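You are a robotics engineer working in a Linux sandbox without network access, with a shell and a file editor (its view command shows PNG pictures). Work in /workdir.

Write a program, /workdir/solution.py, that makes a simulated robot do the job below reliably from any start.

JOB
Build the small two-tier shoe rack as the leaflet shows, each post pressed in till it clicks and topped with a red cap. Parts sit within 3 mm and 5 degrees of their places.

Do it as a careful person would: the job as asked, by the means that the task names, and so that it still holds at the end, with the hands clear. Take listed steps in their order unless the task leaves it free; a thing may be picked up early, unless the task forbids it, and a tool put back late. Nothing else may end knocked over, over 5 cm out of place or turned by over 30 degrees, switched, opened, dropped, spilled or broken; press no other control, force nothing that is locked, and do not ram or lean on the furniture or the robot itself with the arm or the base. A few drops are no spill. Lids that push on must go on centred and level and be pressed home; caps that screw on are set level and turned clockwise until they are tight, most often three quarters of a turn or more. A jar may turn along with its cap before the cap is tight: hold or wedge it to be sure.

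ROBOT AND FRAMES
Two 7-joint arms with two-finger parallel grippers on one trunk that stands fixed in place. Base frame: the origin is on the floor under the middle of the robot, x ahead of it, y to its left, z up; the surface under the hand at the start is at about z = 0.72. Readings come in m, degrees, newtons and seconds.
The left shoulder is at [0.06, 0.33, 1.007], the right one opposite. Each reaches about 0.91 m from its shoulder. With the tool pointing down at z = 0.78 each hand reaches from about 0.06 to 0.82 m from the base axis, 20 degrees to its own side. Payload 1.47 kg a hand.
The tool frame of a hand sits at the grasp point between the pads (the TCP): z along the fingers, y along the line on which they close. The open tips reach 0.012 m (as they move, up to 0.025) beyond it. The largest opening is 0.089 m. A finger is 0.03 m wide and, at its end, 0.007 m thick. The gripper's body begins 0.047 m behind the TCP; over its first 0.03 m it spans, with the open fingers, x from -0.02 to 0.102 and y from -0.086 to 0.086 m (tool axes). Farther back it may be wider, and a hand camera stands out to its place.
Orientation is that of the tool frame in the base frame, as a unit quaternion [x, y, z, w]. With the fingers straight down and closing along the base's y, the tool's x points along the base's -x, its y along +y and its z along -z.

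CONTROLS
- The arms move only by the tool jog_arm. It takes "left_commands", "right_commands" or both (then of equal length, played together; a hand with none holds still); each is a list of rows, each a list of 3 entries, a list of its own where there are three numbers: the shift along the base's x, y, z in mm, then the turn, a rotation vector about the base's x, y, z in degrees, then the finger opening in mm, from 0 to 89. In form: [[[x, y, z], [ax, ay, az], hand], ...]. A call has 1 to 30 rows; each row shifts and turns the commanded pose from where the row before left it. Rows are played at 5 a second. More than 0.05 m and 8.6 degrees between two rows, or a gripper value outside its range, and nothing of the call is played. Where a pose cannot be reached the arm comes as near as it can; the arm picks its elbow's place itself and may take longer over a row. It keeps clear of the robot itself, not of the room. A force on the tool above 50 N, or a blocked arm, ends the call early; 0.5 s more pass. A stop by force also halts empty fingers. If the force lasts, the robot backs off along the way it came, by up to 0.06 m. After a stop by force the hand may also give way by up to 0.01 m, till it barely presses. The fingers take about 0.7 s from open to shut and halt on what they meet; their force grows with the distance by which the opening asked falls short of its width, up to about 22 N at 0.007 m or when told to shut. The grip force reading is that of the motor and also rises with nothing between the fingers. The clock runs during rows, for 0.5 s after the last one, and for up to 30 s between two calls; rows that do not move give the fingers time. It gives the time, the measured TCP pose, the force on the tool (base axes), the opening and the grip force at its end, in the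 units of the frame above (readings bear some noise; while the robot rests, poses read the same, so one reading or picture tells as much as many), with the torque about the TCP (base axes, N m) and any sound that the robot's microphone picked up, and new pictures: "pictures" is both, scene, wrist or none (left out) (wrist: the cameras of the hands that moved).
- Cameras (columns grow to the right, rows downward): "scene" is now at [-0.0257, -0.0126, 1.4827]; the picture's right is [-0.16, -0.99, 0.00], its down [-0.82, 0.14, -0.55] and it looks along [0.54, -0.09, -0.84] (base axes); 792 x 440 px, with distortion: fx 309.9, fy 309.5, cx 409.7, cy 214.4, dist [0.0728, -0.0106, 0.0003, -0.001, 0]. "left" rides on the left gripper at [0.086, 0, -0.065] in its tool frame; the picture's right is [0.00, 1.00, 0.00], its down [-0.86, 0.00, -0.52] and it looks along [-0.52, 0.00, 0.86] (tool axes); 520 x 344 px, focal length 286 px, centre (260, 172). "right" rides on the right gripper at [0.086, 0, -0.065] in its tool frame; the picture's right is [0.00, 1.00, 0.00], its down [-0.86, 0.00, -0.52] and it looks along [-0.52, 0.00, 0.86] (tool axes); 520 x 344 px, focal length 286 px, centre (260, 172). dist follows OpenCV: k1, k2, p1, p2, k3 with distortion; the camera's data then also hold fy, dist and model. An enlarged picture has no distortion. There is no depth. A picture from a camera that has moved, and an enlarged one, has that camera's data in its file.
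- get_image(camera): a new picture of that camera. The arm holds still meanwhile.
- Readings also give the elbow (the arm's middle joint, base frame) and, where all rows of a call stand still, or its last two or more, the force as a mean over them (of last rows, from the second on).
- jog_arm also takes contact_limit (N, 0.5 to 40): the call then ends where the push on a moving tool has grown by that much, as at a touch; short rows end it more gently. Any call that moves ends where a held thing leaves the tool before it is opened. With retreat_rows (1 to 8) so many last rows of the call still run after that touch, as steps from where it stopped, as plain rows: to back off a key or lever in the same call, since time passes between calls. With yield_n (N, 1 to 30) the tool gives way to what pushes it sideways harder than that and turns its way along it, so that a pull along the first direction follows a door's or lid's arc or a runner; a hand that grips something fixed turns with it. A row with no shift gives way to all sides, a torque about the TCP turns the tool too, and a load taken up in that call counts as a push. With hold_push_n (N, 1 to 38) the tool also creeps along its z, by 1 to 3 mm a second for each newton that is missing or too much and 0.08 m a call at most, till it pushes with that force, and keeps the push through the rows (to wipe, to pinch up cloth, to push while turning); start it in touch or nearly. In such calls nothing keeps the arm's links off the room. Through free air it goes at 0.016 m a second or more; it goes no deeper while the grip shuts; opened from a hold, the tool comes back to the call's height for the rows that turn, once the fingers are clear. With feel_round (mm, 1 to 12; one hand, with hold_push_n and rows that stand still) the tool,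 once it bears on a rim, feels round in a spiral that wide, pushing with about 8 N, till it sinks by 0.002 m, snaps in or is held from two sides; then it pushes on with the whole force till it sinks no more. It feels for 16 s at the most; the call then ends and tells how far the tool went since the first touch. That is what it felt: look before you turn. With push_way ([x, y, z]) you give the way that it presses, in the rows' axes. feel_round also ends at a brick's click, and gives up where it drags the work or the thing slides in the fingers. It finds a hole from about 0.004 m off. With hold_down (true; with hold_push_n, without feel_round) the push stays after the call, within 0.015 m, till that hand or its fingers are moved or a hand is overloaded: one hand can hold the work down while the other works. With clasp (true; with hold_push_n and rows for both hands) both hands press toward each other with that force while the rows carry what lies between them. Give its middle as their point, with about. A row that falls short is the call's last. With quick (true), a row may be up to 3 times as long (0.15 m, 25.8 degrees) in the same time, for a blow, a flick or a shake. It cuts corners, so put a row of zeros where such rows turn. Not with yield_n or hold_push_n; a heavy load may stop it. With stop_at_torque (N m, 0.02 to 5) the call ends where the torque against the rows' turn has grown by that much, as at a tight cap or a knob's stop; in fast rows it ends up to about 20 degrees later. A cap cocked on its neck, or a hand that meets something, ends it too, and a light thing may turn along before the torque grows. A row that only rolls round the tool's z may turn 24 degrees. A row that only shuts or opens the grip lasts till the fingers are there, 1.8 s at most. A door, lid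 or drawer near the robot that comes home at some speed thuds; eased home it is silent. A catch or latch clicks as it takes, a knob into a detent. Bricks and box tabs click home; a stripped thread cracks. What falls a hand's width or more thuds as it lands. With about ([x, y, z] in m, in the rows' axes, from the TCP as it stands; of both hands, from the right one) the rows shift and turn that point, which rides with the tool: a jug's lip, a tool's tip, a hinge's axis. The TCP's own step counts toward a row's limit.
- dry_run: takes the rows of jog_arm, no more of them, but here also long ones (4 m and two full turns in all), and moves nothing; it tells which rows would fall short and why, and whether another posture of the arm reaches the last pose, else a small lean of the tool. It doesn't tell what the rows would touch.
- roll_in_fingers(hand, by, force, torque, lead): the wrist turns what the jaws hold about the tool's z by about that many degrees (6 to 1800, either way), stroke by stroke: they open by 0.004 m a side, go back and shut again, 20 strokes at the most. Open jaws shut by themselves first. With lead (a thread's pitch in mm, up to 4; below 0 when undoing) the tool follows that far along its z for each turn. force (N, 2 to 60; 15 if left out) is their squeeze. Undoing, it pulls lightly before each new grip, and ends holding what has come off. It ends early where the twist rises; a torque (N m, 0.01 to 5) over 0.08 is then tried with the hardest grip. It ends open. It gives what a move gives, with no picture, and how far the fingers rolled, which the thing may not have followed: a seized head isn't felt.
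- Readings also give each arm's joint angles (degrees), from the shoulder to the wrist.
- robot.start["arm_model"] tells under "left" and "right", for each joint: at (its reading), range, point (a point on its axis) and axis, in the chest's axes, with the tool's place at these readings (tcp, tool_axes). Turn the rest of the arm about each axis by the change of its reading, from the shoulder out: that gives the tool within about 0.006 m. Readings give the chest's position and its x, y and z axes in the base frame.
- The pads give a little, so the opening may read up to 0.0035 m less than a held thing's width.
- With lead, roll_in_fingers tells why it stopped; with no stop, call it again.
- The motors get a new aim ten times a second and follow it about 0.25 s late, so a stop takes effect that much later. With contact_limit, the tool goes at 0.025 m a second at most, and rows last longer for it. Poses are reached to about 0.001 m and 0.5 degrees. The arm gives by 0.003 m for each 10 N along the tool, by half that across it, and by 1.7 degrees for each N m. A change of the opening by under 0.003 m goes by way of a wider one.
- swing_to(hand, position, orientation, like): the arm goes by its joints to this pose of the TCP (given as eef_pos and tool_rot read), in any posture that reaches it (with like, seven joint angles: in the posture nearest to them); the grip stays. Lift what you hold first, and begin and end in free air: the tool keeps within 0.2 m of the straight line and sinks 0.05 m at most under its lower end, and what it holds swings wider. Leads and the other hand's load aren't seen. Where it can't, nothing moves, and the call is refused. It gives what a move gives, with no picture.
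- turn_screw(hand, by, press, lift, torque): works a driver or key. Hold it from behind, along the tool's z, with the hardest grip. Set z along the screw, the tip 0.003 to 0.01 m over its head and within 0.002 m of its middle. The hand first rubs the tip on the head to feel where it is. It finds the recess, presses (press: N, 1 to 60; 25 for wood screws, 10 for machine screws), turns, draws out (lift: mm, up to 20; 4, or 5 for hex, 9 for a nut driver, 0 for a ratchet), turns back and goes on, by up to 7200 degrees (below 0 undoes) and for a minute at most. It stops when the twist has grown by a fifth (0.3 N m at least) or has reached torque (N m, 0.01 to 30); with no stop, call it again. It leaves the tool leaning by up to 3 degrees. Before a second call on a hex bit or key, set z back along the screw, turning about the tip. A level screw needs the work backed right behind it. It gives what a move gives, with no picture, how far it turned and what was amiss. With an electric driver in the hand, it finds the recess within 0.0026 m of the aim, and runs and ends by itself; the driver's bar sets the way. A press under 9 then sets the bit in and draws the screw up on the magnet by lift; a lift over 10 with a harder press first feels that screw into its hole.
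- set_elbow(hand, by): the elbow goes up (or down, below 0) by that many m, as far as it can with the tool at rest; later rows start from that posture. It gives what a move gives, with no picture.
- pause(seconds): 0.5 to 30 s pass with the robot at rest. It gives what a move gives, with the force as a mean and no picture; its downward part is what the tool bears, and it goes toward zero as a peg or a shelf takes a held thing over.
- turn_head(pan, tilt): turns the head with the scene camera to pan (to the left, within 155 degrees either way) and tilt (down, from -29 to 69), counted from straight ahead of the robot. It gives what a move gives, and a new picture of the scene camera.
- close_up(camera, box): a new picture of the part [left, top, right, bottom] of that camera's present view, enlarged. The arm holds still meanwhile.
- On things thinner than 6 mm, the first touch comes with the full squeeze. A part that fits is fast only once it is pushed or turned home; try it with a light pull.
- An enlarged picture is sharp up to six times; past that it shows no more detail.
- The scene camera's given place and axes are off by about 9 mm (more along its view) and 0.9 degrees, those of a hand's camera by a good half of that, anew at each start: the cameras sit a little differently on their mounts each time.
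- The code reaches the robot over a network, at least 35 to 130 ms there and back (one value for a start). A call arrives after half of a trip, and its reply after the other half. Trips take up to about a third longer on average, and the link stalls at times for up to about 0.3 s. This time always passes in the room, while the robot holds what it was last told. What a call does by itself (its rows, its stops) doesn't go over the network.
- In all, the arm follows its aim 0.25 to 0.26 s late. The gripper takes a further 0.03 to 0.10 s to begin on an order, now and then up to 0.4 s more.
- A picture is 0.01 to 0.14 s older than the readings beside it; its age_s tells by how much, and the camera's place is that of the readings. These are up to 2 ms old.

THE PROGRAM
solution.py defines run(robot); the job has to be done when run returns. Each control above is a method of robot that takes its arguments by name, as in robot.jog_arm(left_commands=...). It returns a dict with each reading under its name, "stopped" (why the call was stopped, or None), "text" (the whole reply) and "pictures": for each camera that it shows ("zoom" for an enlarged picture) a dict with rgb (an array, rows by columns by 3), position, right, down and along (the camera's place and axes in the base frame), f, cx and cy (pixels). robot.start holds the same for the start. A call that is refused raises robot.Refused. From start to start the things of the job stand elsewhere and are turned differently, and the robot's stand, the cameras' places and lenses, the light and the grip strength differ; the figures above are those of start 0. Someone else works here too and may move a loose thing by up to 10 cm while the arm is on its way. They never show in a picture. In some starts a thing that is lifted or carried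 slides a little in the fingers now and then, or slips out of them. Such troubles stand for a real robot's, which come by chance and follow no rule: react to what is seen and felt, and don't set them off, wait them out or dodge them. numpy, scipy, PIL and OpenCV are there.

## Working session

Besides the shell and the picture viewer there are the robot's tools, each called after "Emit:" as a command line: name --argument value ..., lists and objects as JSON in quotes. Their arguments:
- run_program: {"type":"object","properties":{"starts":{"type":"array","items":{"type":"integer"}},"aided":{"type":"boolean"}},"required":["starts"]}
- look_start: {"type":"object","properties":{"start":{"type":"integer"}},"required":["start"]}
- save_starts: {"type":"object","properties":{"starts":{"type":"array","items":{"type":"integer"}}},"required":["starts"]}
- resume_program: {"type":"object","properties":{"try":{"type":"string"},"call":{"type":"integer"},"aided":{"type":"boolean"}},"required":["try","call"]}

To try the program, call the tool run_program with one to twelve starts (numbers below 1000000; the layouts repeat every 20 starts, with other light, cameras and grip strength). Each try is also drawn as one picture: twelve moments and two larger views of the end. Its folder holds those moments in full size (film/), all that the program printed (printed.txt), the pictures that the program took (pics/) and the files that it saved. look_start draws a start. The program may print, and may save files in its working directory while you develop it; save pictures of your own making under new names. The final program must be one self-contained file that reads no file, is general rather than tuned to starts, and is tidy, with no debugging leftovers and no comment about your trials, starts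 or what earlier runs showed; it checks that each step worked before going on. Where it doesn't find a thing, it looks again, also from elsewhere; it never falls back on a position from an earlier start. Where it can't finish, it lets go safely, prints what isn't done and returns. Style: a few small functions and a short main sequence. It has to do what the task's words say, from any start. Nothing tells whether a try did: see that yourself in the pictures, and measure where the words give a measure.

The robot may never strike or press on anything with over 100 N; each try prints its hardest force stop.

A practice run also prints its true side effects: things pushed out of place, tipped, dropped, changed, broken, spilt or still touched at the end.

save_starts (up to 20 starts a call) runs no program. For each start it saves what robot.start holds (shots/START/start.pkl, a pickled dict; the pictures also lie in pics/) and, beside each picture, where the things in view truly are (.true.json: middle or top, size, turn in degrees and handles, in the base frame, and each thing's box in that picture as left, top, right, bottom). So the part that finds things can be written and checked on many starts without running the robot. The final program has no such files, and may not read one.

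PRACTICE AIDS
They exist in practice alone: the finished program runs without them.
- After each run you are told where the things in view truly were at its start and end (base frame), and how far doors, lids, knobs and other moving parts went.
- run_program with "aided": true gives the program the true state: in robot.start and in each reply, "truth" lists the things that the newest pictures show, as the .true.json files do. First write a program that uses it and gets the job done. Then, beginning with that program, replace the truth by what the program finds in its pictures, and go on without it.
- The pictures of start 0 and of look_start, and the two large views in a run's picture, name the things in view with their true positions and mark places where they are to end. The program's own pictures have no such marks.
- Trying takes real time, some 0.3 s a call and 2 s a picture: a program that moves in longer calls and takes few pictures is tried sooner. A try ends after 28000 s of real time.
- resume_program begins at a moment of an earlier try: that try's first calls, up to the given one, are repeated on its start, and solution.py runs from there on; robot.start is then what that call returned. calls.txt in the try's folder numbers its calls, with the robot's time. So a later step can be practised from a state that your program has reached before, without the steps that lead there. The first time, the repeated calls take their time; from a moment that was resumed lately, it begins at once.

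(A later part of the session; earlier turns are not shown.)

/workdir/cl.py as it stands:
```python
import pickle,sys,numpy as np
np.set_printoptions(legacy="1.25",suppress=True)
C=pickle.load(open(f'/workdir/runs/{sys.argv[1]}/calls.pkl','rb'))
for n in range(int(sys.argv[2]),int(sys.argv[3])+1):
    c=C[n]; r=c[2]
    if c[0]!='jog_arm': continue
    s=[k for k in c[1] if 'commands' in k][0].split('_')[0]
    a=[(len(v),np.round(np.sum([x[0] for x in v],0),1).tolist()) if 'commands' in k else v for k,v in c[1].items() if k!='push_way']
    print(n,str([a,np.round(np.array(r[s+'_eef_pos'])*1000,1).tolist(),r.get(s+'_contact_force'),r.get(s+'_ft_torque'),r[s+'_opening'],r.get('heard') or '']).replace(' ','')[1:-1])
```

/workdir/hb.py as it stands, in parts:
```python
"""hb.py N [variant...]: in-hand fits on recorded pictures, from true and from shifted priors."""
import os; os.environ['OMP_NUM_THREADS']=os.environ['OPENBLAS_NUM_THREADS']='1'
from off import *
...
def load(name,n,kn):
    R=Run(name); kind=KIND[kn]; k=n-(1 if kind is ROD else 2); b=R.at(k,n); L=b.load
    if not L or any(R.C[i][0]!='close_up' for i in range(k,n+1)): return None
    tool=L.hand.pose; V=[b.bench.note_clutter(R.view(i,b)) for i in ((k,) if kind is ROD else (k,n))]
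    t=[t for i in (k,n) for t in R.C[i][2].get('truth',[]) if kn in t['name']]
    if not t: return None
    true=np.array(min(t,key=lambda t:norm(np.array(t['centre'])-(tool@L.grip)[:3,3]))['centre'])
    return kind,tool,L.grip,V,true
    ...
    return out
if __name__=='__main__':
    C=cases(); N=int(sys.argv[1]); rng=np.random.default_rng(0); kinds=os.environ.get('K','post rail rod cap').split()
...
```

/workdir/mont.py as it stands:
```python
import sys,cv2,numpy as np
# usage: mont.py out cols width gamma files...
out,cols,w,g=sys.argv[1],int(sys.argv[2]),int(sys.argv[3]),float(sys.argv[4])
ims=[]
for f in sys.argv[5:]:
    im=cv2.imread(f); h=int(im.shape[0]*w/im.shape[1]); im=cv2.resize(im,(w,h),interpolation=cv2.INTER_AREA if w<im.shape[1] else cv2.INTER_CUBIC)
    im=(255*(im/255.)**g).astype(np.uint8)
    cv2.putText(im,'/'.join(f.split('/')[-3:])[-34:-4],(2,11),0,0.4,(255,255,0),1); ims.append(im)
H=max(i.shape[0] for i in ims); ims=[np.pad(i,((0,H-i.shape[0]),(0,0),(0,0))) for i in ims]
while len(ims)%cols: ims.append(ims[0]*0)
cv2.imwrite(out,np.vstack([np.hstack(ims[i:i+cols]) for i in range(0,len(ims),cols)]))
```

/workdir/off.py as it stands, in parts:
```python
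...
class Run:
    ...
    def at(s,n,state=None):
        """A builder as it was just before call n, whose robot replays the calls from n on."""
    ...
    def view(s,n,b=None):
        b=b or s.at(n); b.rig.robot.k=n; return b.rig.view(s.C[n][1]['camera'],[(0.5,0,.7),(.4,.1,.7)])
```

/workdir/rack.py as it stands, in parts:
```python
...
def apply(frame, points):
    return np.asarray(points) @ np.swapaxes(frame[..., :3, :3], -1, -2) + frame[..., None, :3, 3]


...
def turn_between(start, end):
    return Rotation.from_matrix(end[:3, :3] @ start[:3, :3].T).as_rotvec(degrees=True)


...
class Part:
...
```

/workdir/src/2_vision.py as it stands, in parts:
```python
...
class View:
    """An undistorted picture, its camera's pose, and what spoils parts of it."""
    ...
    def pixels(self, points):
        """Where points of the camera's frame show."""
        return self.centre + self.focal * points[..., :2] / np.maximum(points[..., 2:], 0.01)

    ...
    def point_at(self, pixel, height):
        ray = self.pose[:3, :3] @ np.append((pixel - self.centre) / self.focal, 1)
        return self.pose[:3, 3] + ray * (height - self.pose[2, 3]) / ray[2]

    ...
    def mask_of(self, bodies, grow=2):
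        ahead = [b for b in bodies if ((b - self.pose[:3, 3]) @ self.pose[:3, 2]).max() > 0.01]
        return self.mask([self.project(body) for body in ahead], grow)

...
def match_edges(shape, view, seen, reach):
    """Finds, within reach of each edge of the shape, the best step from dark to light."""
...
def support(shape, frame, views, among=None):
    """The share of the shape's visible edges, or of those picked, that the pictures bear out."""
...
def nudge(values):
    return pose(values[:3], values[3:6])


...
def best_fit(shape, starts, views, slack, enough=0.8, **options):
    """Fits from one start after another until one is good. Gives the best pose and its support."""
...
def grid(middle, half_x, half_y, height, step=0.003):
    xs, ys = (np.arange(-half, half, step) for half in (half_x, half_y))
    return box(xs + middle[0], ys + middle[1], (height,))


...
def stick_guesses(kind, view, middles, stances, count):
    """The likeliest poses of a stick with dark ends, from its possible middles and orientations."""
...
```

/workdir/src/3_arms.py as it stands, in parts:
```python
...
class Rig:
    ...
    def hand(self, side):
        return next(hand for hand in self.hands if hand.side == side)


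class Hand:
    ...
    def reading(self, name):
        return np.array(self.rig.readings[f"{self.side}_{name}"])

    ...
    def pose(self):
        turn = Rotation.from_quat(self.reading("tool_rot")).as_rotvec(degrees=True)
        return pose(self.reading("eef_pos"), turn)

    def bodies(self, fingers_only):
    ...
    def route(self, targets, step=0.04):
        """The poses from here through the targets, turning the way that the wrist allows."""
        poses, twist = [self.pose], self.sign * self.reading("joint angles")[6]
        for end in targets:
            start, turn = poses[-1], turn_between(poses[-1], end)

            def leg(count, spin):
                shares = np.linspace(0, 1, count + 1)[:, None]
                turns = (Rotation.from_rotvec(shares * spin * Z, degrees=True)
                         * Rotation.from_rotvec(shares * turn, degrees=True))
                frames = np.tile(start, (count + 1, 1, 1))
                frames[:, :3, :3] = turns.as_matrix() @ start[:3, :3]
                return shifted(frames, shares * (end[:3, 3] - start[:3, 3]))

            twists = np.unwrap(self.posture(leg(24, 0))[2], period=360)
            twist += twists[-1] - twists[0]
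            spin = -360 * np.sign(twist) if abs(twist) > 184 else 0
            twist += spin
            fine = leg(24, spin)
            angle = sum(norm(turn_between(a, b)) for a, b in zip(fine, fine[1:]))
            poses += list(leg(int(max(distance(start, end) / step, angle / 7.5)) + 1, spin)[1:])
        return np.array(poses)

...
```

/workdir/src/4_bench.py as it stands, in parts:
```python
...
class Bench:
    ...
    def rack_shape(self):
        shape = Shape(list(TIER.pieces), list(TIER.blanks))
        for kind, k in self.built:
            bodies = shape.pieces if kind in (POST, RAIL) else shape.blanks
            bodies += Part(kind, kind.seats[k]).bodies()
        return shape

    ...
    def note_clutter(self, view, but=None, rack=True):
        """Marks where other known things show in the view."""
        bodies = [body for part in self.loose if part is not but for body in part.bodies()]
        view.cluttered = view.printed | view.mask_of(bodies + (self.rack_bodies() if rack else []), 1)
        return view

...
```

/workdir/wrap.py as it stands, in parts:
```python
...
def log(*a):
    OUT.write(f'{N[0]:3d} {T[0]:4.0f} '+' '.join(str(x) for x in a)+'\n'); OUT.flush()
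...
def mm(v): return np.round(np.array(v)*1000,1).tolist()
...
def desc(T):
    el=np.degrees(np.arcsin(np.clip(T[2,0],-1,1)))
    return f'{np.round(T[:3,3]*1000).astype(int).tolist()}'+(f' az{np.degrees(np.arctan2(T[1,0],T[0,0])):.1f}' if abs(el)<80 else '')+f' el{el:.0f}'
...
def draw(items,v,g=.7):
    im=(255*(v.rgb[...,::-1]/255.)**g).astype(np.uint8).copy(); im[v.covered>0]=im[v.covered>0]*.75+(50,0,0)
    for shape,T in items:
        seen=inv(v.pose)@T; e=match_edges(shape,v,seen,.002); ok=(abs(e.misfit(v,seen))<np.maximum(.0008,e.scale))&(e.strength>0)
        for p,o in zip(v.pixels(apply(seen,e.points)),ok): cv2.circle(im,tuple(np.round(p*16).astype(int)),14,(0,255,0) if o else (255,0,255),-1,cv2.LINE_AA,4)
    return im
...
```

View /workdir/m.jpg

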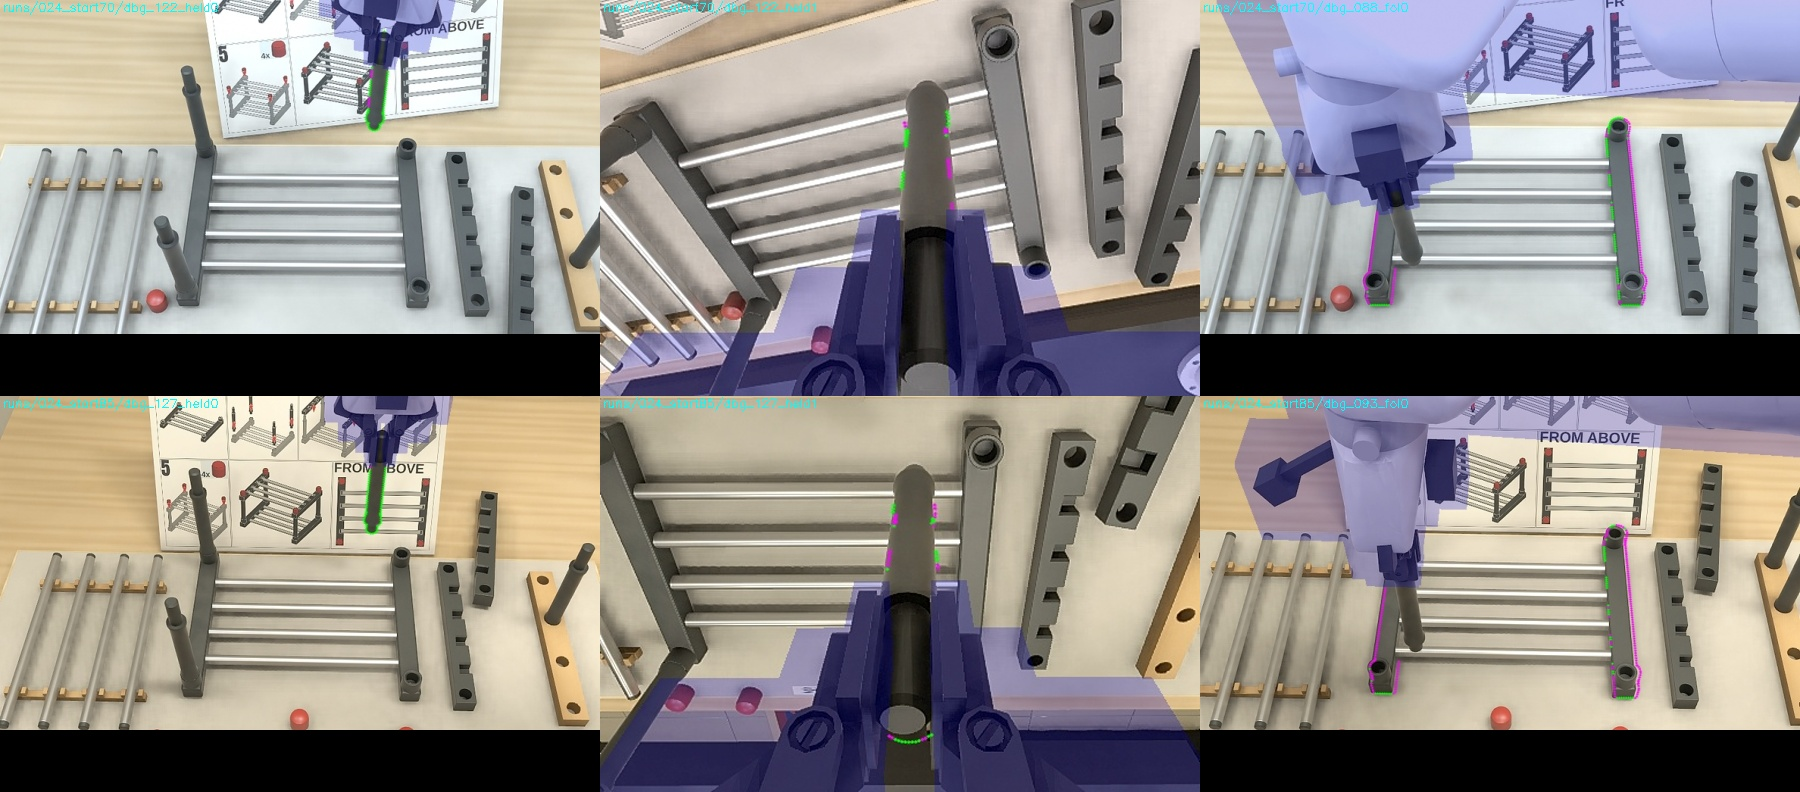

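```bash
cd /workdir && cat > t21.py <<'F'
from off import *
wrap.OUT=open('/dev/null','w')
for name in sys.argv[1:]:
    R=Run(name); print(name,[l.strip()[:150] for l in open(R.d+'/log.txt') if ' cal ' in l][0])
    for n in range(30,175):
        c=R.C[n]
        if c[0]=='close_up' and c[1]['camera']=='scene' and c[3]['rack'] is not None:
            b=R.at(n); v=R.view(n,b); be=b.bench; be.note_clutter(v,rack=False)
            if b.load: v.cluttered|=v.mask_of(Part(b.load.part.kind,b.load.hand.pose@b.load.grip).bodies(),4)
            M=b.rig.mounts['scene']; s=support(be.rack_shape(),be.rack,[v])
            T=fit(be.rack_shape(),be.rack,[v],(.01,.01,.01,1,1,3))
            print(n,len(be.built),f'{s:.2f}',mm(M[:3,3]),np.round(turn_between(pose(),M),2).tolist(),'free',mm(T[:3,3]-be.rack[:3,3]),f'{support(be.rack_shape(),T,[v]):.2f}',mm(v.given[:3,3]),round(v.focal),c[2]['pictures']['zoom'].get('age_s'))
F
python3 t21.py 024_start85 024_start70
```

```text
024_start85 34   71   cal 0.89 [519.8, 19.8, 731.2] [520, 20, 731] az-0.3 el-0  {'l': [1.1, -1.1, -1.2], 'r': [2.7, 3.9, -6.8], 's': [-7.8, 3.2, -0.4]}
35 0 0.96 [-7.8, 3.2, -0.4] [0.3, -0.45, -0.87] free [-0.6, -0.0, 0.5] 0.96 [-22.6, -0.1, 1485.2] 507 0.122
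36 0 0.89 [-7.8, 3.2, -0.4] [0.3, -0.45, -0.87] free [-0.1, 0.0, -0.0] 0.89 [-22.6, -0.1, 1485.2] 978 0.123
37 0 0.87 [-7.8, 3.2, -0.4] [0.3, -0.45, -0.87] free [-0.5, -0.1, 0.2] 0.89 [-22.6, -0.1, 1485.2] 687 0.117
38 0 0.90 [-7.8, 3.2, -0.4] [0.3, -0.45, -0.87] free [-0.4, -0.2, 0.2] 0.89 [-22.6, -0.1, 1485.2] 701 0.126
57 0 0.86 [-7.8, 3.2, -0.4] [0.3, -0.45, -0.87] free [-0.0, 0.1, 0.0] 0.88 [-22.5, 0.0, 1485.2] 868 0.143
72 1 0.89 [-7.8, 3.2, -0.4] [0.3, -0.45, -0.87] free [0.9, -0.2, -0.0] 0.89 [-22.5, 0.0, 1485.2] 977 0.125
92 1 0.82 [-8.1, 3.4, -1.0] [0.3, -0.45, -0.94] free [-0.1, 0.0, -0.1] 0.85 [-22.6, 0.0, 1485.2] 978 0.134
107 2 0.19 [-8.1, 3.4, -1.0] [0.3, -0.45, -0.94] free [-0.1, 2.2, -0.2] 0.90 [-22.6, 0.0, 1485.2] 979 0.113
125 2 0.83 [-8.1, 3.4, -1.0] [0.3, -0.45, -0.94] free [0.4, 0.6, -0.5] 0.89 [-22.6, 0.0, 1485.2] 876 0.113
141 2 0.90 [-8.1, 3.4, -1.0] [0.3, -0.45, -0.94] free [-0.4, 0.0, -0.2] 0.90 [-22.5, -0.1, 1485.2] 861 0.122
156 3 0.82 [-8.1, 3.4, -1.0] [0.3, -0.45, -0.94] free [0.0, 0.7, 0.2] 0.92 [-22.5, 0.0, 1485.2] 980 0.136
174 3 0.93 [-8.3, 3.5, -1.1] [0.31, -0.39, -1.0] free [-0.6, 0.0, 0.3] 0.93 [-22.6, 0.0, 1485.2] 980 0.138
024_start70 34   66   cal 0.92 [419.9, 20.2, 730.8] [420, 20, 731] az-0.2 el-0  {'l': [0.1, 3.3, -2.6], 'r': [-0.6, -0.2, 5.4], 's': [-2.5, -4.1, -5.4]}
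35 0 0.94 [-2.5, -4.1, -5.4] [-0.13, 0.14, 0.12] free [-0.6, -0.0, 0.7] 0.94 [-22.6, 0.1, 1485.1] 479 0.087
36 0 0.95 [-2.5, -4.1, -5.4] [-0.13, 0.14, 0.12] free [0.1, -0.0, -0.0] 0.94 [-22.6, 0.1, 1485.1] 955 0.087
37 0 0.93 [-2.5, -4.1, -5.4] [-0.13, 0.14, 0.12] free [-0.2, -0.0, 0.4] 0.93 [-22.6, 0.1, 1485.1] 656 0.097
38 0 0.93 [-2.5, -4.1, -5.4] [-0.13, 0.14, 0.12] free [-0.2, 0.0, 0.3] 0.92 [-22.6, 0.1, 1485.1] 657 0.092
55 0 0.92 [-2.5, -4.1, -5.4] [-0.13, 0.14, 0.12] free [0.1, 0.1, -0.1] 0.92 [-22.6, 0.1, 1485.1] 861 0.113
70 1 0.89 [-2.5, -4.1, -5.4] [-0.13, 0.14, 0.12] free [0.0, -0.1, 0.1] 0.90 [-22.6, 0.1, 1485.1] 956 0.114
87 1 0.89 [-2.7, -3.9, -5.3] [-0.16, 0.11, 0.13] free [-0.1, 0.0, 0.3] 0.89 [-22.6, 0.1, 1485.1] 956 0.089
102 2 0.19 [-2.7, -3.9, -5.3] [-0.16, 0.11, 0.13] free [-0.0, 2.2, -0.0] 0.87 [-22.6, 0.0, 1485.1] 956 0.094
120 2 0.75 [-2.7, -3.9, -5.3] [-0.16, 0.11, 0.13] free [0.6, 0.6, -0.2] 0.91 [-22.6, 0.1, 1485.1] 867 0.103
136 2 0.83 [-2.7, -3.9, -5.3] [-0.16, 0.11, 0.13] free [-1.1, 0.2, -0.1] 0.92 [-22.6, 0.1, 1485.1] 858 0.115
150 3 0.92 [-2.7, -3.9, -5.3] [-0.16, 0.11, 0.13] free [0.3, -0.1, 0.0] 0.92 [-22.6, 0.0, 1485.1] 952 0.102
168 3 0.92 [-2.8, -4.0, -5.1] [-0.13, 0.14, 0.11] free [-0.2, 0.0, 0.2] 0.93 [-22.6, 0.0, 1485.1] 954 0.099
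```

```bash
cd /workdir && python3 mont.py m.jpg 3 620 1 runs/024_start70/dbg_088_fol1.jpg runs/024_start85/dbg_093_fol1.jpg runs/024_start85/dbg_108_fol1.jpg runs/024_start78/dbg_042_cal0.jpg runs/024_start71/v/478_zoom.jpg runs/024_start71/v/479_zoom.jpg; ./lg.sh 024_start85 72 108; python3 cl.py 024_start85 88 104
```

```text
== runs/024_start85
 73 137 set True [0.7,0.0,1.7] F[-1.3,3.0,9.1] conf 0.93 rack [-0.5,0.3]
 79 151 PICK post 1 right 1.01 [460,-324,817] el89 yaw180 tilt-0 look 0.89 
 90 166 picked last 0.97 0.015
 93 169 follow 0.56 
 94 169 held 0.92 0.95 slid [0.6,-1.4,1.3] -0.2 yaw270 tilt0
105 186 short right [0.4,-2.7,-3.4] 0.3 J[34,27,25,83,-12,71,-29]
108 187 follow 0.60 
108 187 set True [-0.7,1.5,1.6] F[-0.5,-0.2,9.7] conf 0.97 rack [-1.0,-0.9]
88 [(2,[0.0,0.0,0.0])],[459.7,-323.5,889.4],[0.0,0.0,0.2],[0.03,-0.01,-0.01],0.015,''
89 [(4,[0.5,-0.1,24.4])],[460.3,-323.8,913.4],[-0.4,1.0,-0.2],[-0.03,-0.01,-0.03],0.015,''
90 [(3,[-0.1,0.2,57.2])],[460.6,-324.0,970.8],[-0.7,0.8,-0.4],[-0.01,-0.01,-0.05],0.015,''
91 [(12,[-45.5,435.4,-0.1])],[415.0,112.1,971.7],[-0.3,-0.1,-0.3],[-0.02,0.0,0.05],0.015,''
95 [(2,[0.6,44.4,-0.8])],[415.7,156.1,969.5],[0.2,-0.2,0.0],[0.06,0.02,0.03],0.015,''
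96 [(2,[-0.1,0.4,-36.9])],[414.9,156.3,933.6],[-0.5,0.0,-0.3],[0.0,-0.01,0.01],0.015,''
97 [(1,[0.5,0.1,-0.7])],[415.8,156.6,932.3],[-0.6,0.1,0.5],[0.01,0.03,-0.02],0.015,''
98 [(1,[-0.1,-0.1,0.2])],[415.9,156.8,932.4],[-0.4,-0.5,-0.3],[-0.02,0.0,-0.01],0.015,''
99 [(1,[-0.2,-0.2,0.1])],[416.0,156.7,932.4],[-0.7,0.2,-0.7],[-0.01,0.0,0.0],0.015,''
100 [(13,[0.0,0.0,-12.0]),7],[414.9,156.8,921.4],[-0.5,0.6,0.0],[0.06,0.13,0.03],0.015,''
101 [(6,[0.0,0.0,-10.0]),8],[415.1,157.1,914.1],[-1.9,-1.0,4.2],[-0.08,0.21,-0.01],0.015,''
102 [(6,[0.0,0.0,0.0]),9],[414.9,158.0,913.2],[-0.5,-0.2,9.7],[-0.07,0.2,0.03],0.015,'snap'
103 [(1,[0.0,0.0,2.2])],[414.8,158.3,913.2],[-0.7,2.5,3.9],[-0.02,0.13,0.03],0.015,''
104 [(2,[0.0,0.0,0.0])],[414.8,158.5,913.2],[-0.2,-1.0,0.4],[0.04,0.0,0.02],0.0356,''
```

View /workdir/m.jpg

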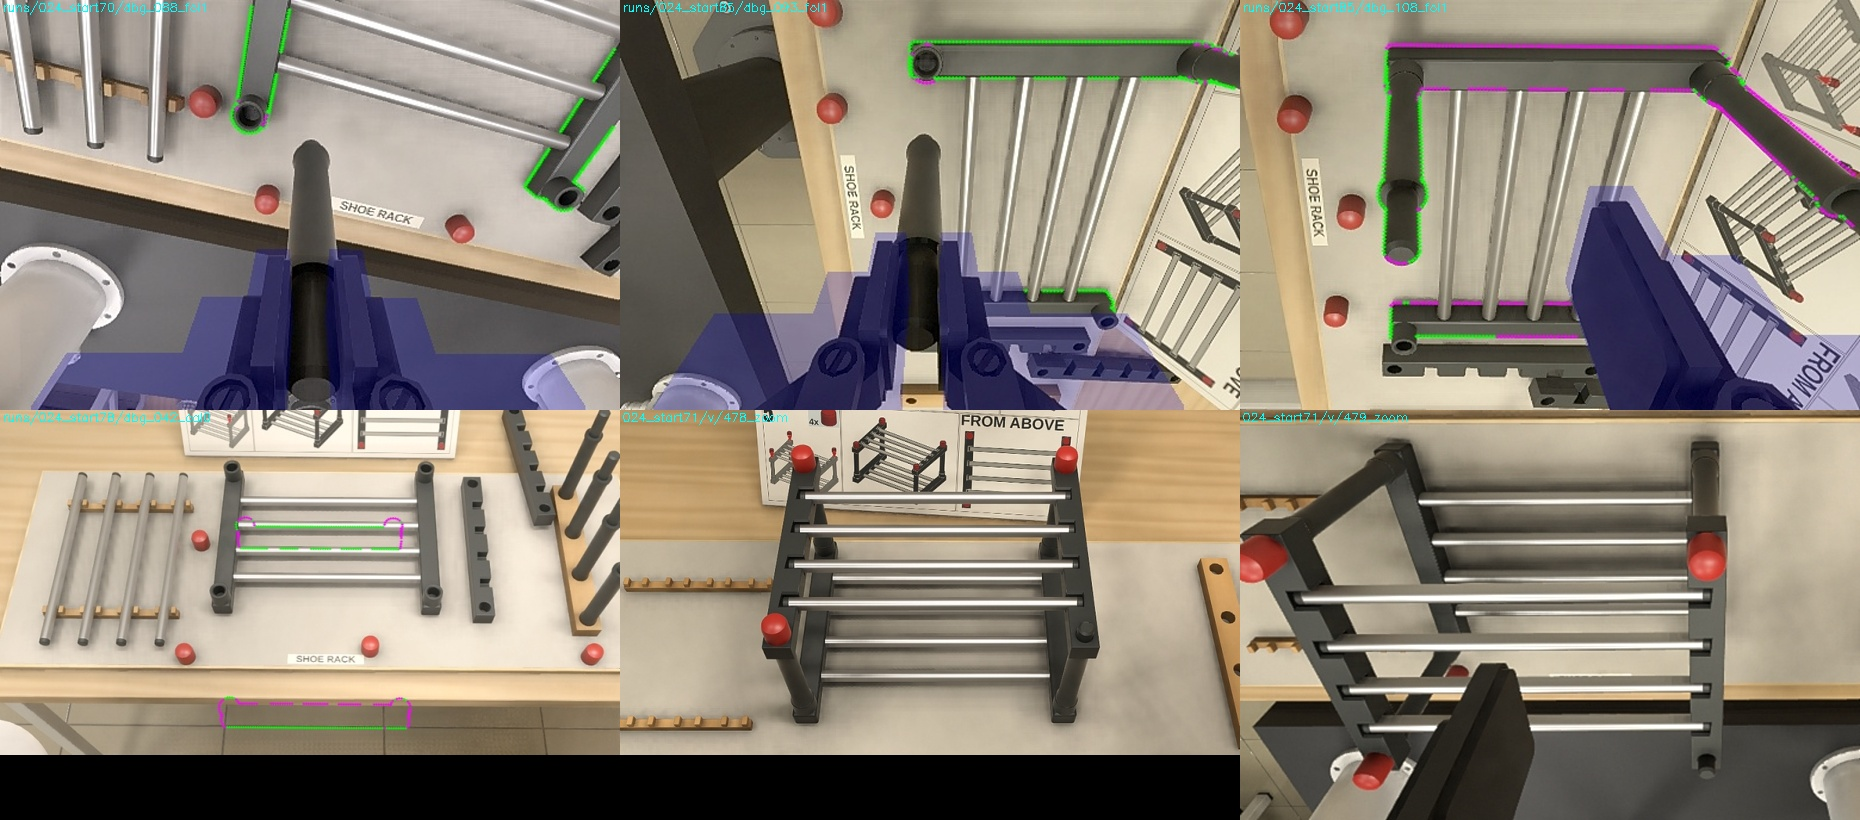

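```bash
cd /workdir && cat > t22.py <<'F'
from off import *
wrap.OUT=open('/dev/null','w')
R=Run('024_start78')
for n in range(4,16):
    if R.C[n][0]=='close_up' and R.C[n-1][0]=='turn_head':
        b=R.at(n); whole=View(b.rig.pictures['scene'],pose()); middle=whole.point_at(whole.centre,BOARD_HEIGHT)
        v=R.view(n,b); M=grid(middle,.33,.45,BOARD_HEIGHT+.012); G=stick_guesses(RAIL,v,M,LYING,20)
        print(n,R.C[n-1][1],[desc(g)[:-4] for g in G[:12]])
        shape=b.bench.rack_shape(); T=fit(shape,pose((.52,.02,.731)),[v],(.01,.01,.01,1,1,3)); print('  true',desc(T),[support(shape,T,[v],lambda e:e.points[:,1]*s>0) for s in (-1,1)])
        if n<8: cv2.imwrite('/tmp/a0.jpg',draw([(shape,T)],v)); cv2.imwrite('/tmp/a1.jpg',np.uint8(255*np.clip(v.darkness,0,1)))
R=Run('024_start71'); b=R.at(478,479); be=b.bench
V=[be.note_clutter(R.view(i,b),rack=False) for i in (478,479)]; S=be.rack_shape()
print(be.built[-3:],[support(S,be.rack,[v]) for v in V])
for v in V:
    T=fit(S,be.rack,[v],FLAT_SLACK); print(mm(T[:3,3]-be.rack[:3,3]),support(S,T,[v]))
    T=fit(S,be.rack,[v],(.01,.01,.01,1,1,3)); print(mm(T[:3,3]-be.rack[:3,3]),turn_between(be.rack,T).round(2),support(S,T,[v]))
for k,v in enumerate(V): cv2.imwrite(f'/tmp/a{k+2}.jpg',draw([(S,be.rack)],v))
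F
python3 t22.py; python3 mont.py m.jpg 2 800 1 /tmp/a[0-3].jpg; grep " cal " runs/024*/log.txt | cut -c1-175
```

```text
6 {'pan': 0, 'tilt': 55} ['[513, -196, 743] az0.0', '[681, -292, 743] az8.0', '[528, -127, 743] az0.0', '[564, -127, 743] az0.0', '[561, 167, 743] az178.0', '[528, 167, 743] az0.0', '[678, -376, 743] az152.0', '[579, 56, 743] az90.0', '[489, -16, 743] az90.0', '[489, 56, 743] az90.0', '[537, -19, 743] az90.0', '[537, 56, 743] az90.0']
  true [511, 19, 758] az-0.5 el0 [0.95327103, 0.9418662]
8 {'pan': 25, 'tilt': 50} ['[567, 159, 743] az178.0', '[525, 165, 743] az0.0', '[555, -132, 743] az0.0', '[519, -132, 743] az178.0', '[486, 54, 743] az92.0', '[579, 54, 743] az90.0', '[531, -21, 743] az86.0', '[531, 51, 743] az88.0', '[576, -21, 743] az86.0', '[483, -21, 743] az88.0', '[489, 27, 743] az88.0', '[579, 30, 743] az92.0']
  true [516, 18, 742] az-0.4 el1 [0.37832904, 0.9325843]
10 {'pan': -25, 'tilt': 50} ['[509, -193, 743] az0.0', '[530, -193, 743] az0.0', '[674, -286, 743] az6.0', '[524, -118, 743] az0.0', '[557, -121, 743] az0.0', '[491, 62, 743] az92.0', '[584, 62, 743] az92.0', '[539, 38, 743] az90.0', '[491, 38, 743] az88.0', '[581, -13, 743] az86.0', '[485, -10, 743] az88.0', '[533, -10, 743] az88.0']
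  true [518, 22, 742] az-0.5 el-0 [0.9130435, 0.259406]
12 {'pan': 0, 'tilt': 40} ['[664, -284, 743] az4.0', '[1237, 145, 743] az90.0', '[1225, 109, 743] az88.0', '[1231, 217, 743] az88.0', '[1225, 82, 743] az90.0', '[1231, 58, 743] az92.0', '[1225, 37, 743] az88.0', '[1234, 16, 743] az94.0', '[1237, 193, 743] az88.0', '[649, -359, 743] az150.0', '[1228, 175, 743] az94.0', '[637, -290, 743] az8.0']
  true [505, 22, 754] az-0.4 el0 [0.74698794, 0.8148148]
14 {'pan': 0, 'tilt': 66} ['[495, 57, 743] az90.0', '[588, -21, 743] az88.0', '[495, -18, 743] az90.0', '[543, -21, 743] az90.0', '[543, 54, 743] az90.0', '[588, 54, 743] az90.0', '[495, 33, 743] az90.0', '[543, 33, 743] az90.0', '[588, 33, 743] az90.0', '[498, 6, 743] az92.0', '[543, 0, 743] az90.0', '[588, 0, 743] az90.0']
  true [512, 19, 762] az-0.4 el0 [0.94285715, 0.8382353]
[(cap, 0), (cap, 1), (cap, 2)] [0.85696936, 0.14224413]
[0.8, 0.3, -0.0] 0.90756303
[0.8, 0.4, -0.3] [0.04 0.02 0.1 ] 0.9161895
[-0.5, -1.5, -0.1] 0.72872376
[-0.4, -1.1, -0.9] [ 0.04 -0.28  0.09] 0.74153924
runs/024_start70/log.txt: 34   66   cal 0.92 [419.9, 20.2, 730.8] [420, 20, 731] az-0.2 el-0  {'l': [0.1, 3.3, -2.6], 'r': [-0.6, -0.2, 5.4], 's': [-2.5, -4.1, -5.4]}
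runs/024_start71/log.txt: 34   68   cal 0.90 [419.7, 20.1, 730.9] [420, 20, 731] az0.5 el-0  {'l': [-2.7, -2.4, -0.4], 'r': [-3.3, -1.0, -13.1], 's': [5.8, -3.4, -3.0]}
runs/024_start72/log.txt: 34   67   cal 0.92 [419.7, 20.6, 730.5] [420, 21, 730] az0.0 el-0  {'l': [-0.5, 1.5, 2.4], 'r': [-1.9, 2.9, -1.4], 's': [-1.6, -0.6, -13.7]}
runs/024_start73/log.txt: 34   73   cal 0.88 [619.5, 19.9, 730.7] [620, 20, 731] az-0.1 el-0  {'l': [-0.1, -5.8, 4.1], 'r': [0.0, -4.5, 3.7], 's': [1.7, -7.6, -7.0]}
runs/024_start74/log.txt: 34   66   cal 0.88 [520.4, 20.2, 730.7] [520, 20, 731] az0.1 el0  {'l': [-1.2, -2.2, 8.1], 'r': [-7.7, -0.4, -5.9], 's': [4.2, -7.8, -2.8]}
runs/024_start75/log.txt: 34   71   cal 0.95 [470.4, 120.3, 730.5] [470, 120, 731] az0.3 el-0  {'l': [-3.9, 2.4, 1.1], 'r': [-1.7, -3.4, 6.3], 's': [0.9, -0.2, -7.5]}
runs/024_start76/log.txt: 34   71   cal 0.93 [519.6, 69.7, 730.9] [520, 70, 731] az0.4 el-0  {'l': [0.1, -5.3, 3.8], 'r': [3.5, 3.7, 2.3], 's': [4.3, -1.6, 3.6]}
runs/024_start77/log.txt: 34   70   cal 0.89 [520.1, 20.1, 730.6] [520, 20, 731] az0.3 el0  {'l': [1.1, 1.3, 7.8], 'r': [0.7, 1.7, 6.1], 's': [1.8, 0.4, -6.2]}
runs/024_start78/log.txt: 42   94   cal 0.12 [416.3, 25.9, 730.8] [416, 26, 731] az90.1 el0  {'l': [-9.6, -10.2, -48.0], 'r': [-9.8, 3.4, 6.3], 's': [7.0, -17.3, 18.1]}
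runs/024_start78/log.txt: 82  185   cal 0.19 [411.2, 6.1, 731.6] [411, 6, 732] az89.8 el-0  {'l': [5.4, 1.7, 14.3], 'r': [1.3, -9.7, -6.7], 's': [-2.1, -14.3, 14.8]}
runs/024_start78/log.txt:122  272   cal 0.19 [407.4, -4.9, 730.9] [407, -5, 731] az90.3 el0  {'l': [11.1, -4.3, -3.3], 'r': [-9.4, 5.5, 1.9], 's': [-4.5, -13.1, 12.3]}
runs/024_start78/log.txt:162  367   cal 0.13 [402.4, -1.3, 731.0] [402, -1, 731] az90.4 el0  {'l': [14.2, 24.5, 0.3], 'r': [7.7, -8.8, 17.9], 's': [7.0, -9.7, 9.4]}
runs/024_start78/log.txt:202  457   cal 0.17 [421.0, 6.8, 731.2] [421, 7, 731] az89.5 el-0  {'l': [9.0, 2.6, 9.8], 'r': [1.5, -18.2, -7.5], 's': [-13.0, -22.3, 19.6]}
runs/024_start78/log.txt:241  544   cal 0.17 [412.4, -1.2, 731.0] [412, -1, 731] az90.7 el0  {'l': [10.6, -3.3, 18.4], 'r': [2.3, -5.6, -2.0], 's': [-5.8, -15.7, 15.4]}
runs/024_start78/log.txt:281  626   cal 0.14 [402.5, 2.5, 731.4] [403, 2, 731] az90.1 el-0  {'l': [16.3, -3.7, 2.8], 'r': [-13.6, 9.6, -0.2], 's': [-9.3, -10.2, 9.0]}
runs/024_start78/log.txt:320  721   cal 0.14 [420.0, 32.0, 731.2] [420, 32, 731] az90.5 el0  {'l': [-9.0, -9.9, -31.2], 'r': [-3.9, 4.3, 1.9], 's': [7.0, -19.9, 20.7]}
runs/024_start78/log.txt:359  801   cal 0.09 [410.5, 3.6, 731.2] [411, 4, 731] az89.8 el-0  {'l': [4.9, 10.7, -29.2], 'r': [7.1, -2.0, -1.5], 's': [-11.1, -15.5, 13.7]}
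runs/024_start78/log.txt:398  890   cal 0.21 [416.6, 5.6, 730.6] [417, 6, 731] az89.5 el0  {'l': [7.7, 2.0, 8.9], 'r': [-9.8, 9.0, 8.2], 's': [-1.4, -18.6, 18.1]}
runs/024_start78/log.txt:437  973   cal 0.20 [413.7, 8.9, 730.8] [414, 9, 731] az90.2 el0  {'l': [10.2, -0.6, 12.8], 'r': [-7.1, -3.7, -7.9], 's': [-12.8, -17.4, 15.7]}
runs/024_start78/log.txt:476 1056   cal 0.23 [421.8, 11.1, 730.7] [422, 11, 731] az89.2 el-0  {'l': [3.2, -2.6, 8.5], 'r': [0.6, 7.9, 3.8], 's': [-17.7, -22.6, 21.2]}
runs/024_start78/log.txt:516 1138   cal 0.22 [400.3, 0.3, 731.0] [400, 0, 731] az90.1 el-0  {'l': [13.3, 9.0, 7.3], 'r': [-9.4, -4.7, -23.8], 's': [-10.0, -8.5, 8.1]}
runs/024_start79/log.txt: 34   69   cal 0.96 [469.3, 70.4, 730.7] [469, 70, 731] az-0.4 el-0  {'l': [-4.6, -7.1, 7.1], 'r': [-0.5, -4.5, -2.0], 's': [-3.5, -0.9, 7.5]}
runs/024_start84/log.txt: 34   72   cal 0.91 [469.5, 70.2, 730.9] [470, 70, 731] az0.1 el-0  {'l': [-2.5, 3.4, 6.2], 'r': [-4.9, -1.8, 20.1], 's': [-6.8, 3.6, -7.1]}
runs/024_start85/log.txt: 34   71   cal 0.89 [519.8, 19.8, 731.2] [520, 20, 731] az-0.3 el-0  {'l': [1.1, -1.1, -1.2], 'r': [2.7, 3.9, -6.8], 's': [-7.8, 3.2, -0.4]}
```

View /workdir/m.jpg

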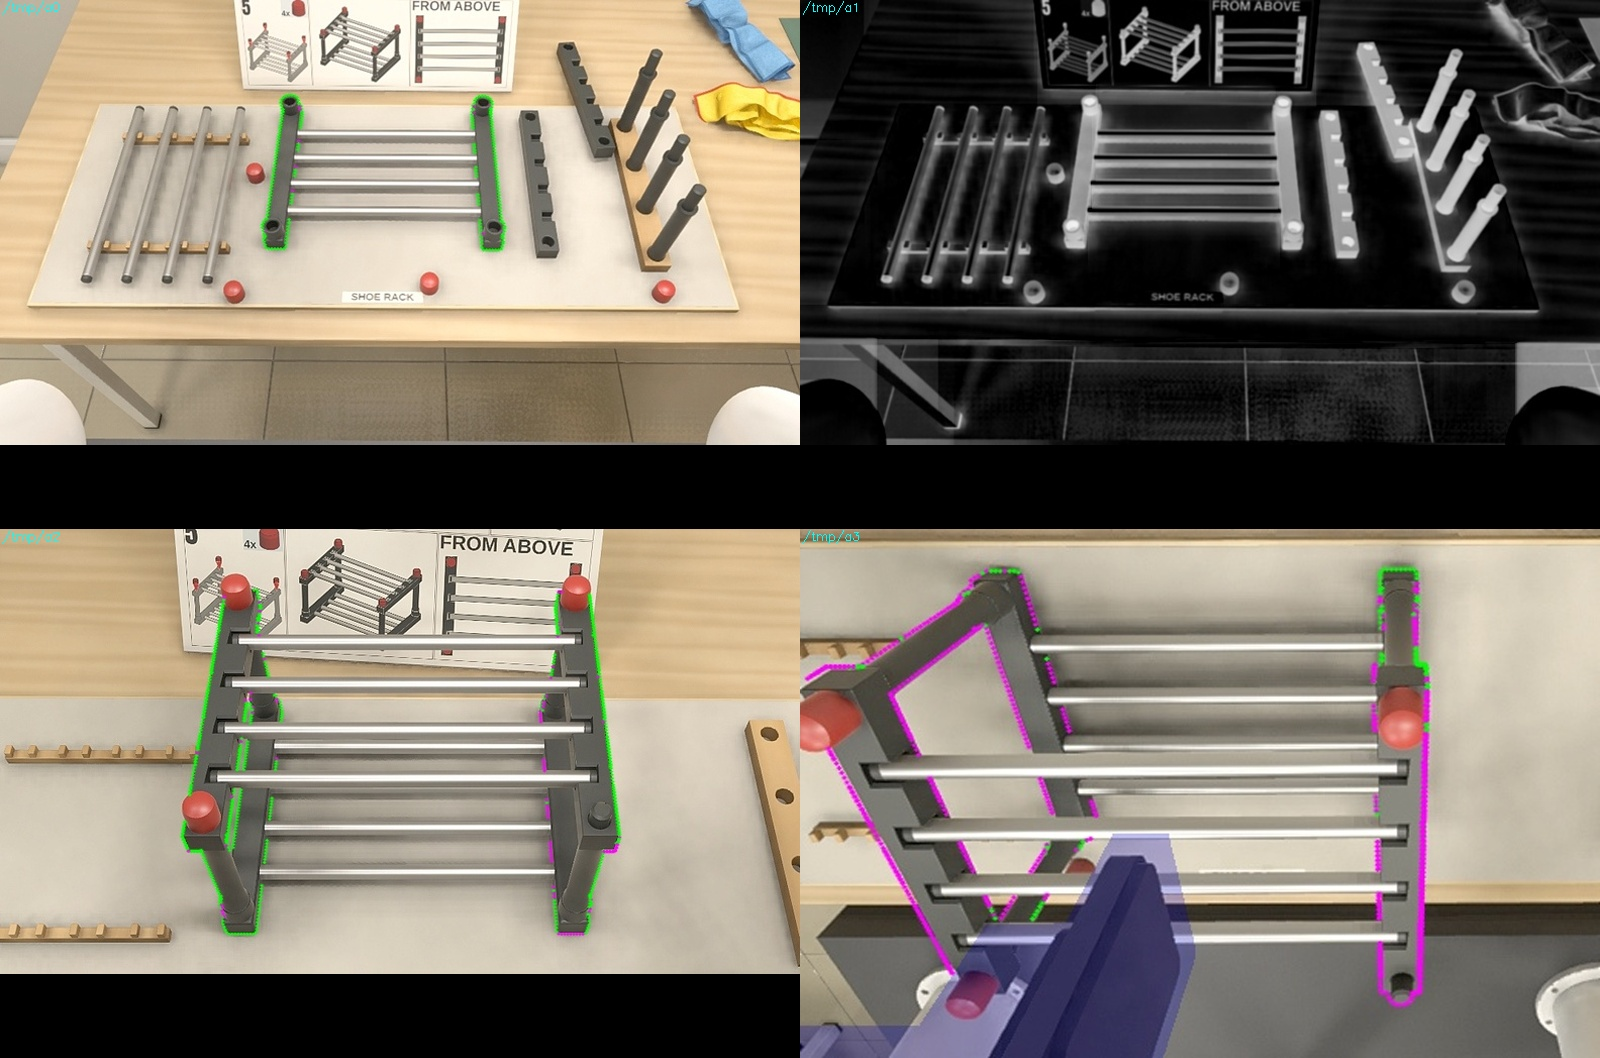

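```bash
cd /workdir && cat > t23.py <<'F'
import os; os.environ['OMP_NUM_THREADS']=os.environ['OPENBLAS_NUM_THREADS']='1'
from off import *
import multiprocessing as mp
from scipy.optimize import least_squares
wrap.OUT=open('/dev/null','w'); cv2.setNumThreads(1)
def job(name):
    R=Run(name); D={'left':[],'right':[]}; out=[name]
    for n in range(8,min(len(R.C)-2,520)):
        c=R.C[n]
        if c[0]!='close_up' or c[1]['camera']=='scene': continue
        cal=n<33; st=R.C[36][3] if cal else c[3]
        if not cal and not(R.C[n-1][0]=='close_up' and R.C[n-1][1]['camera']=='scene'): continue
        b=R.at(n,36 if cal else n); be=b.bench; V=[be.note_clutter(R.view(k,b),rack=False) for k in ((n,) if cal else (n-1,n))]
        if b.load:
            for v in V: v.cluttered|=v.mask_of(Part(b.load.part.kind,b.load.hand.pose@b.load.grip).bodies(),4)
        S=be.rack_shape(); T=be.rack
        if not cal:
            T,s=best_fit(S,[be.rack@pose((x,y,0)) for x,y in product((0,.008,-.008),repeat=2)],V[:1],FLAT_SLACK)
            if s<.8: continue
        v=V[-1]; F=fit(S,T,[v],(.005,.005,.005,1,1,1))
        if support(S,F,[v])<.6: continue
        e=match_edges(S,v,inv(v.pose)@F,.0015); k=np.flatnonzero(e.strength>.05)
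        if len(k)<60: continue
        k=k[np.linspace(0,len(k)-1,100).astype(int)]
        Ff=fit(S,T,[v],FLAT_SLACK)
        D[c[1]['camera']].append(dict(n=n,cal=cal,P=apply(inv(v.given)@T,e.points[k]),px=e.pixels[k],nr=e.normals[k],sc=e.scale[k],f=v.focal,c=v.centre,M=b.rig.mounts[c[1]['camera']],d=mm(Ff[:2,3]-T[:2,3]),J=b.rig.hand(c[1]['camera']).reading('joint angles'),given=v.given))
    for side,L in D.items():
        if not L: continue
        def res(p,L):
            M=inv(L[0]['M']@nudge(p[:6]*np.array([.001]*3+[.1]*3))); r=[]
            for d in L:
                q=apply(M,d['P']); r.append(dot(d['c']+d['f']*(1+p[6]/100)*q[:,:2]/q[:,2:]-d['px'],d['nr'])*d['sc']*1000)
            return np.array(r)
        C=[d for d in L if d['cal']]; O=[d for d in L if not d['cal']]
        rms=lambda p,L:f"{np.sqrt(np.mean(np.minimum(res(p,L)**2,9))):.2f}" if L else '-'
        s=f"  {side} n{len(O)} now cal {rms(np.zeros(7),C)} other {rms(np.zeros(7),O)}"
        for tag,LL,foc in(('all',L,0),('all+f',L,1),('cal+f',C,1)):
            p=least_squares(lambda p:np.append(res(p*[1,1,1,1,1,1,foc],LL).ravel(),p*.01),np.zeros(7),loss='soft_l1',f_scale=.5).x*[1,1,1,1,1,1,foc]
            s+=f" | {tag} {rms(p,C)} {rms(p,O)} d{np.round(p[:3],1).tolist()}"+(f" f{p[6]:.1f}%" if foc else '')
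        out.append(s.replace(', ',','))
    pickle.dump(D,open(f'/tmp/{name}.pkl','wb'))
    return '\n'.join(out)
if __name__=='__main__':
    with mp.Pool() as P: print('\n'.join(P.map(job,['024_start'+s for s in sys.argv[1:]],1)))
F
time python3 t23.py 70 71 84 85 74 77
```

```text
024_start70
  left n12 now cal 0.58 other 0.74 | all 0.58 0.71 d[0.5,0.2,-0.0] | all+f 0.58 0.70 d[0.5,0.2,0.8] f-0.2% | cal+f 0.58 0.71 d[0.4,0.3,0.5] f-0.2%
  right n15 now cal 0.44 other 1.11 | all 0.60 0.81 d[-1.5,0.0,0.1] | all+f 0.60 0.81 d[-1.5,0.1,0.6] f-0.2% | cal+f 0.44 1.13 d[0.1,0.0,-0.1] f0.0%
024_start71
  left n14 now cal 0.54 other 1.05 | all 0.57 1.03 d[0.7,0.1,0.1] | all+f 0.57 1.02 d[0.6,0.1,1.0] f-0.3% | cal+f 0.53 1.07 d[-0.3,0.0,0.4] f-0.2%
  right n14 now cal 0.65 other 1.28 | all 0.75 1.08 d[1.2,-1.5,-0.3] | all+f 0.75 1.07 d[1.2,-1.7,-1.6] f0.4% | cal+f 0.62 1.29 d[-0.6,-1.2,0.2] f-0.1%
024_start84
  left n16 now cal 0.53 other 0.67 | all 0.54 0.65 d[-0.2,0.0,-0.0] | all+f 0.54 0.65 d[-0.3,0.1,-0.6] f0.2% | cal+f 0.53 0.66 d[-0.2,-0.3,-0.4] f0.1%
  right n9 now cal 0.44 other 0.75 | all 0.46 0.70 d[0.5,-0.4,0.1] | all+f 0.46 0.70 d[0.5,-0.2,0.8] f-0.2% | cal+f 0.43 0.75 d[0.0,-0.1,0.8] f-0.3%
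024_start85
  left n14 now cal 0.57 other 0.92 | all 0.62 0.81 d[-0.6,-0.7,0.3] | all+f 0.62 0.81 d[-0.6,-0.7,0.6] f-0.1% | cal+f 0.57 0.92 d[-0.1,0.3,2.0] f-0.6%
  right n10 now cal 0.73 other 1.41 | all 0.95 0.88 d[1.2,-1.8,-0.3] | all+f 0.93 0.88 d[1.3,-2.1,-1.8] f0.5% | cal+f 0.65 1.34 d[1.1,-2.0,-5.9] f1.8%
024_start74
  left n14 now cal 0.46 other 0.70 | all 0.48 0.68 d[0.3,0.1,-0.0] | all+f 0.48 0.68 d[0.3,0.1,0.0] f-0.0% | cal+f 0.46 0.70 d[-0.0,0.2,0.5] f-0.2%
  right n13 now cal 0.47 other 0.64 | all 0.49 0.59 d[0.6,-0.3,-0.1] | all+f 0.49 0.59 d[0.6,-0.3,0.3] f-0.1% | cal+f 0.47 0.64 d[0.0,-0.2,-0.0] f-0.0%
024_start77
  left n12 now cal 0.50 other 0.76 | all 0.51 0.74 d[0.3,-0.4,0.1] | all+f 0.52 0.74 d[0.2,-0.4,-0.9] f0.3% | cal+f 0.49 0.78 d[0.2,0.1,0.8] f-0.3%
  right n15 now cal 0.52 other 1.01 | all 0.63 0.85 d[0.3,1.0,-0.1] | all+f 0.63 0.85 d[0.3,1.0,-0.9] f0.2% | cal+f 0.51 1.02 d[0.0,-0.0,-0.7] f0.2%
real	0m22.920s
user	0m44.474s
sys	0m0.309s
```

```bash
cd /workdir && python3 cl.py 024_start85 463 474; python3 - <<'F'
import pickle
C=pickle.load(open('/workdir/runs/024_start85/calls.pkl','rb'))
for n in (471,472,473,474): print(n,C[n][2]['time'],C[n][2]['right_finger_force'],C[n][2]['stopped'])
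F
python3 cl.py 024_start72 186 190; python3 cl.py 024_start76 226 229; ls runs/024_start85/dbg_46* runs/024_start85/dbg_47*; python3 mont.py m.jpg 3 600 1 runs/024_start85/dbg_462_look?.jpg runs/024_start85/dbg_46*_last0.jpg runs/024_start77/dbg_18*_last0.jpg runs/024_start77/dbg_17*_look?.jpg
```

```text
463 [(5,[-3.2,-90.5,-0.6])],[333.1,193.8,970.0],[-0.6,-0.2,-0.2],[0.0,0.04,0.02],0.0357,''
464 [(8,[1.4,-1.0,-182.4])],[335.9,193.2,787.2],[0.2,-0.2,0.0],[0.01,0.0,0.01],0.0357,''
465 [(1,[-1.4,-0.4,0.4])],[334.6,193.0,787.5],[0.0,0.2,0.1],[0.02,0.02,0.0],0.0357,''
466 [(1,[-0.1,-0.1,0.0])],[334.5,192.8,787.5],[0.4,-0.7,-0.1],[0.0,-0.03,0.0],0.0357,''
467 [(1,[-0.0,0.0,0.0])],[334.6,193.0,787.7],[0.0,0.8,0.6],[-0.01,0.03,0.0],0.0357,''
468 [(1,[-0.1,-0.1,-0.1])],[334.6,192.9,787.6],[0.5,-0.1,0.5],[0.01,0.01,-0.01],0.0357,''
470 [(11,[0.0,0.0,-30.0]),4],[333.8,192.4,756.8],[0.2,0.5,0.3],[0.03,0.0,0.0],0.0357,''
471 [(2,[0.0,0.0,0.0])],[333.8,192.5,757.7],[0.2,-0.2,-0.1],[0.0,-0.02,-0.01],0.0236,''
472 [(3,[0.7,0.3,21.9])],[334.9,193.5,779.4],[0.3,0.3,0.2],[0.01,-0.01,-0.02],0.0236,''
473 [(8,[-0.4,-0.7,190.8])],[333.9,191.7,970.2],[-0.2,0.1,0.4],[-0.01,0.0,0.04],0.0,'thud'
474 [(24,[-83.9,-811.7,79.8])],[334.7,190.9,972.1],[2.1,0.0,-0.2],[0.05,0.02,0.0],0.0,'thud'
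471 712.3 23.3 None
472 713.5 23.0 None
473 715.8 18.4 None
474 716.6 18.7 stopped in row 1 (right hand): the held thing left the tool; the commanded pose is now the measured one
186 [(11,[0.0,0.0,-30.0]),4],[409.1,-190.1,756.2],[-1.0,-0.1,0.3],[0.01,-0.02,0.01],0.0323,''
187 [(2,[0.0,0.0,0.0])],[409.2,-190.0,756.4],[0.6,0.1,0.2],[0.0,0.01,0.04],0.0261,''
188 [(6,[0.7,0.9,44.3])],[408.7,-189.8,800.6],[-0.1,1.4,0.2],[-0.02,-0.02,-0.01],0.0261,''
189 [(7,[1.2,0.7,168.5])],[410.0,-188.3,970.0],[0.6,0.4,-0.2],[-0.04,-0.01,0.0],0.0,'thud'
190 [(12,[-160.0,-431.7,80.0])],[410.2,-190.7,971.0],[0.2,-1.8,0.2],[0.16,0.04,0.03],0.0,''
226 [(2,[0.0,0.0,0.0])],[512.3,-206.1,760.9],[-0.5,-0.4,3.1],[-0.05,0.61,0.06],0.0261,''
227 [(6,[-0.6,-0.3,43.0])],[511.7,-206.0,804.1],[-0.2,-0.3,-0.2],[-0.02,0.02,-0.01],0.0261,''
228 [(7,[-0.0,-0.4,165.9])],[511.6,-207.2,970.0],[1.0,0.1,-0.5],[0.02,-0.02,-0.01],0.0255,''
229 [(4,[11.4,136.4,0.1])],[514.1,-151.4,971.4],[-1.5,3.1,-0.5],[-0.29,-0.09,0.0],0.0003,'thud'
runs/024_start85/dbg_462_look0.jpg
runs/024_start85/dbg_462_look1.jpg
runs/024_start85/dbg_469_last0.jpg
runs/024_start85/dbg_477_survey0.jpg
runs/024_start85/dbg_478_survey0.jpg
```

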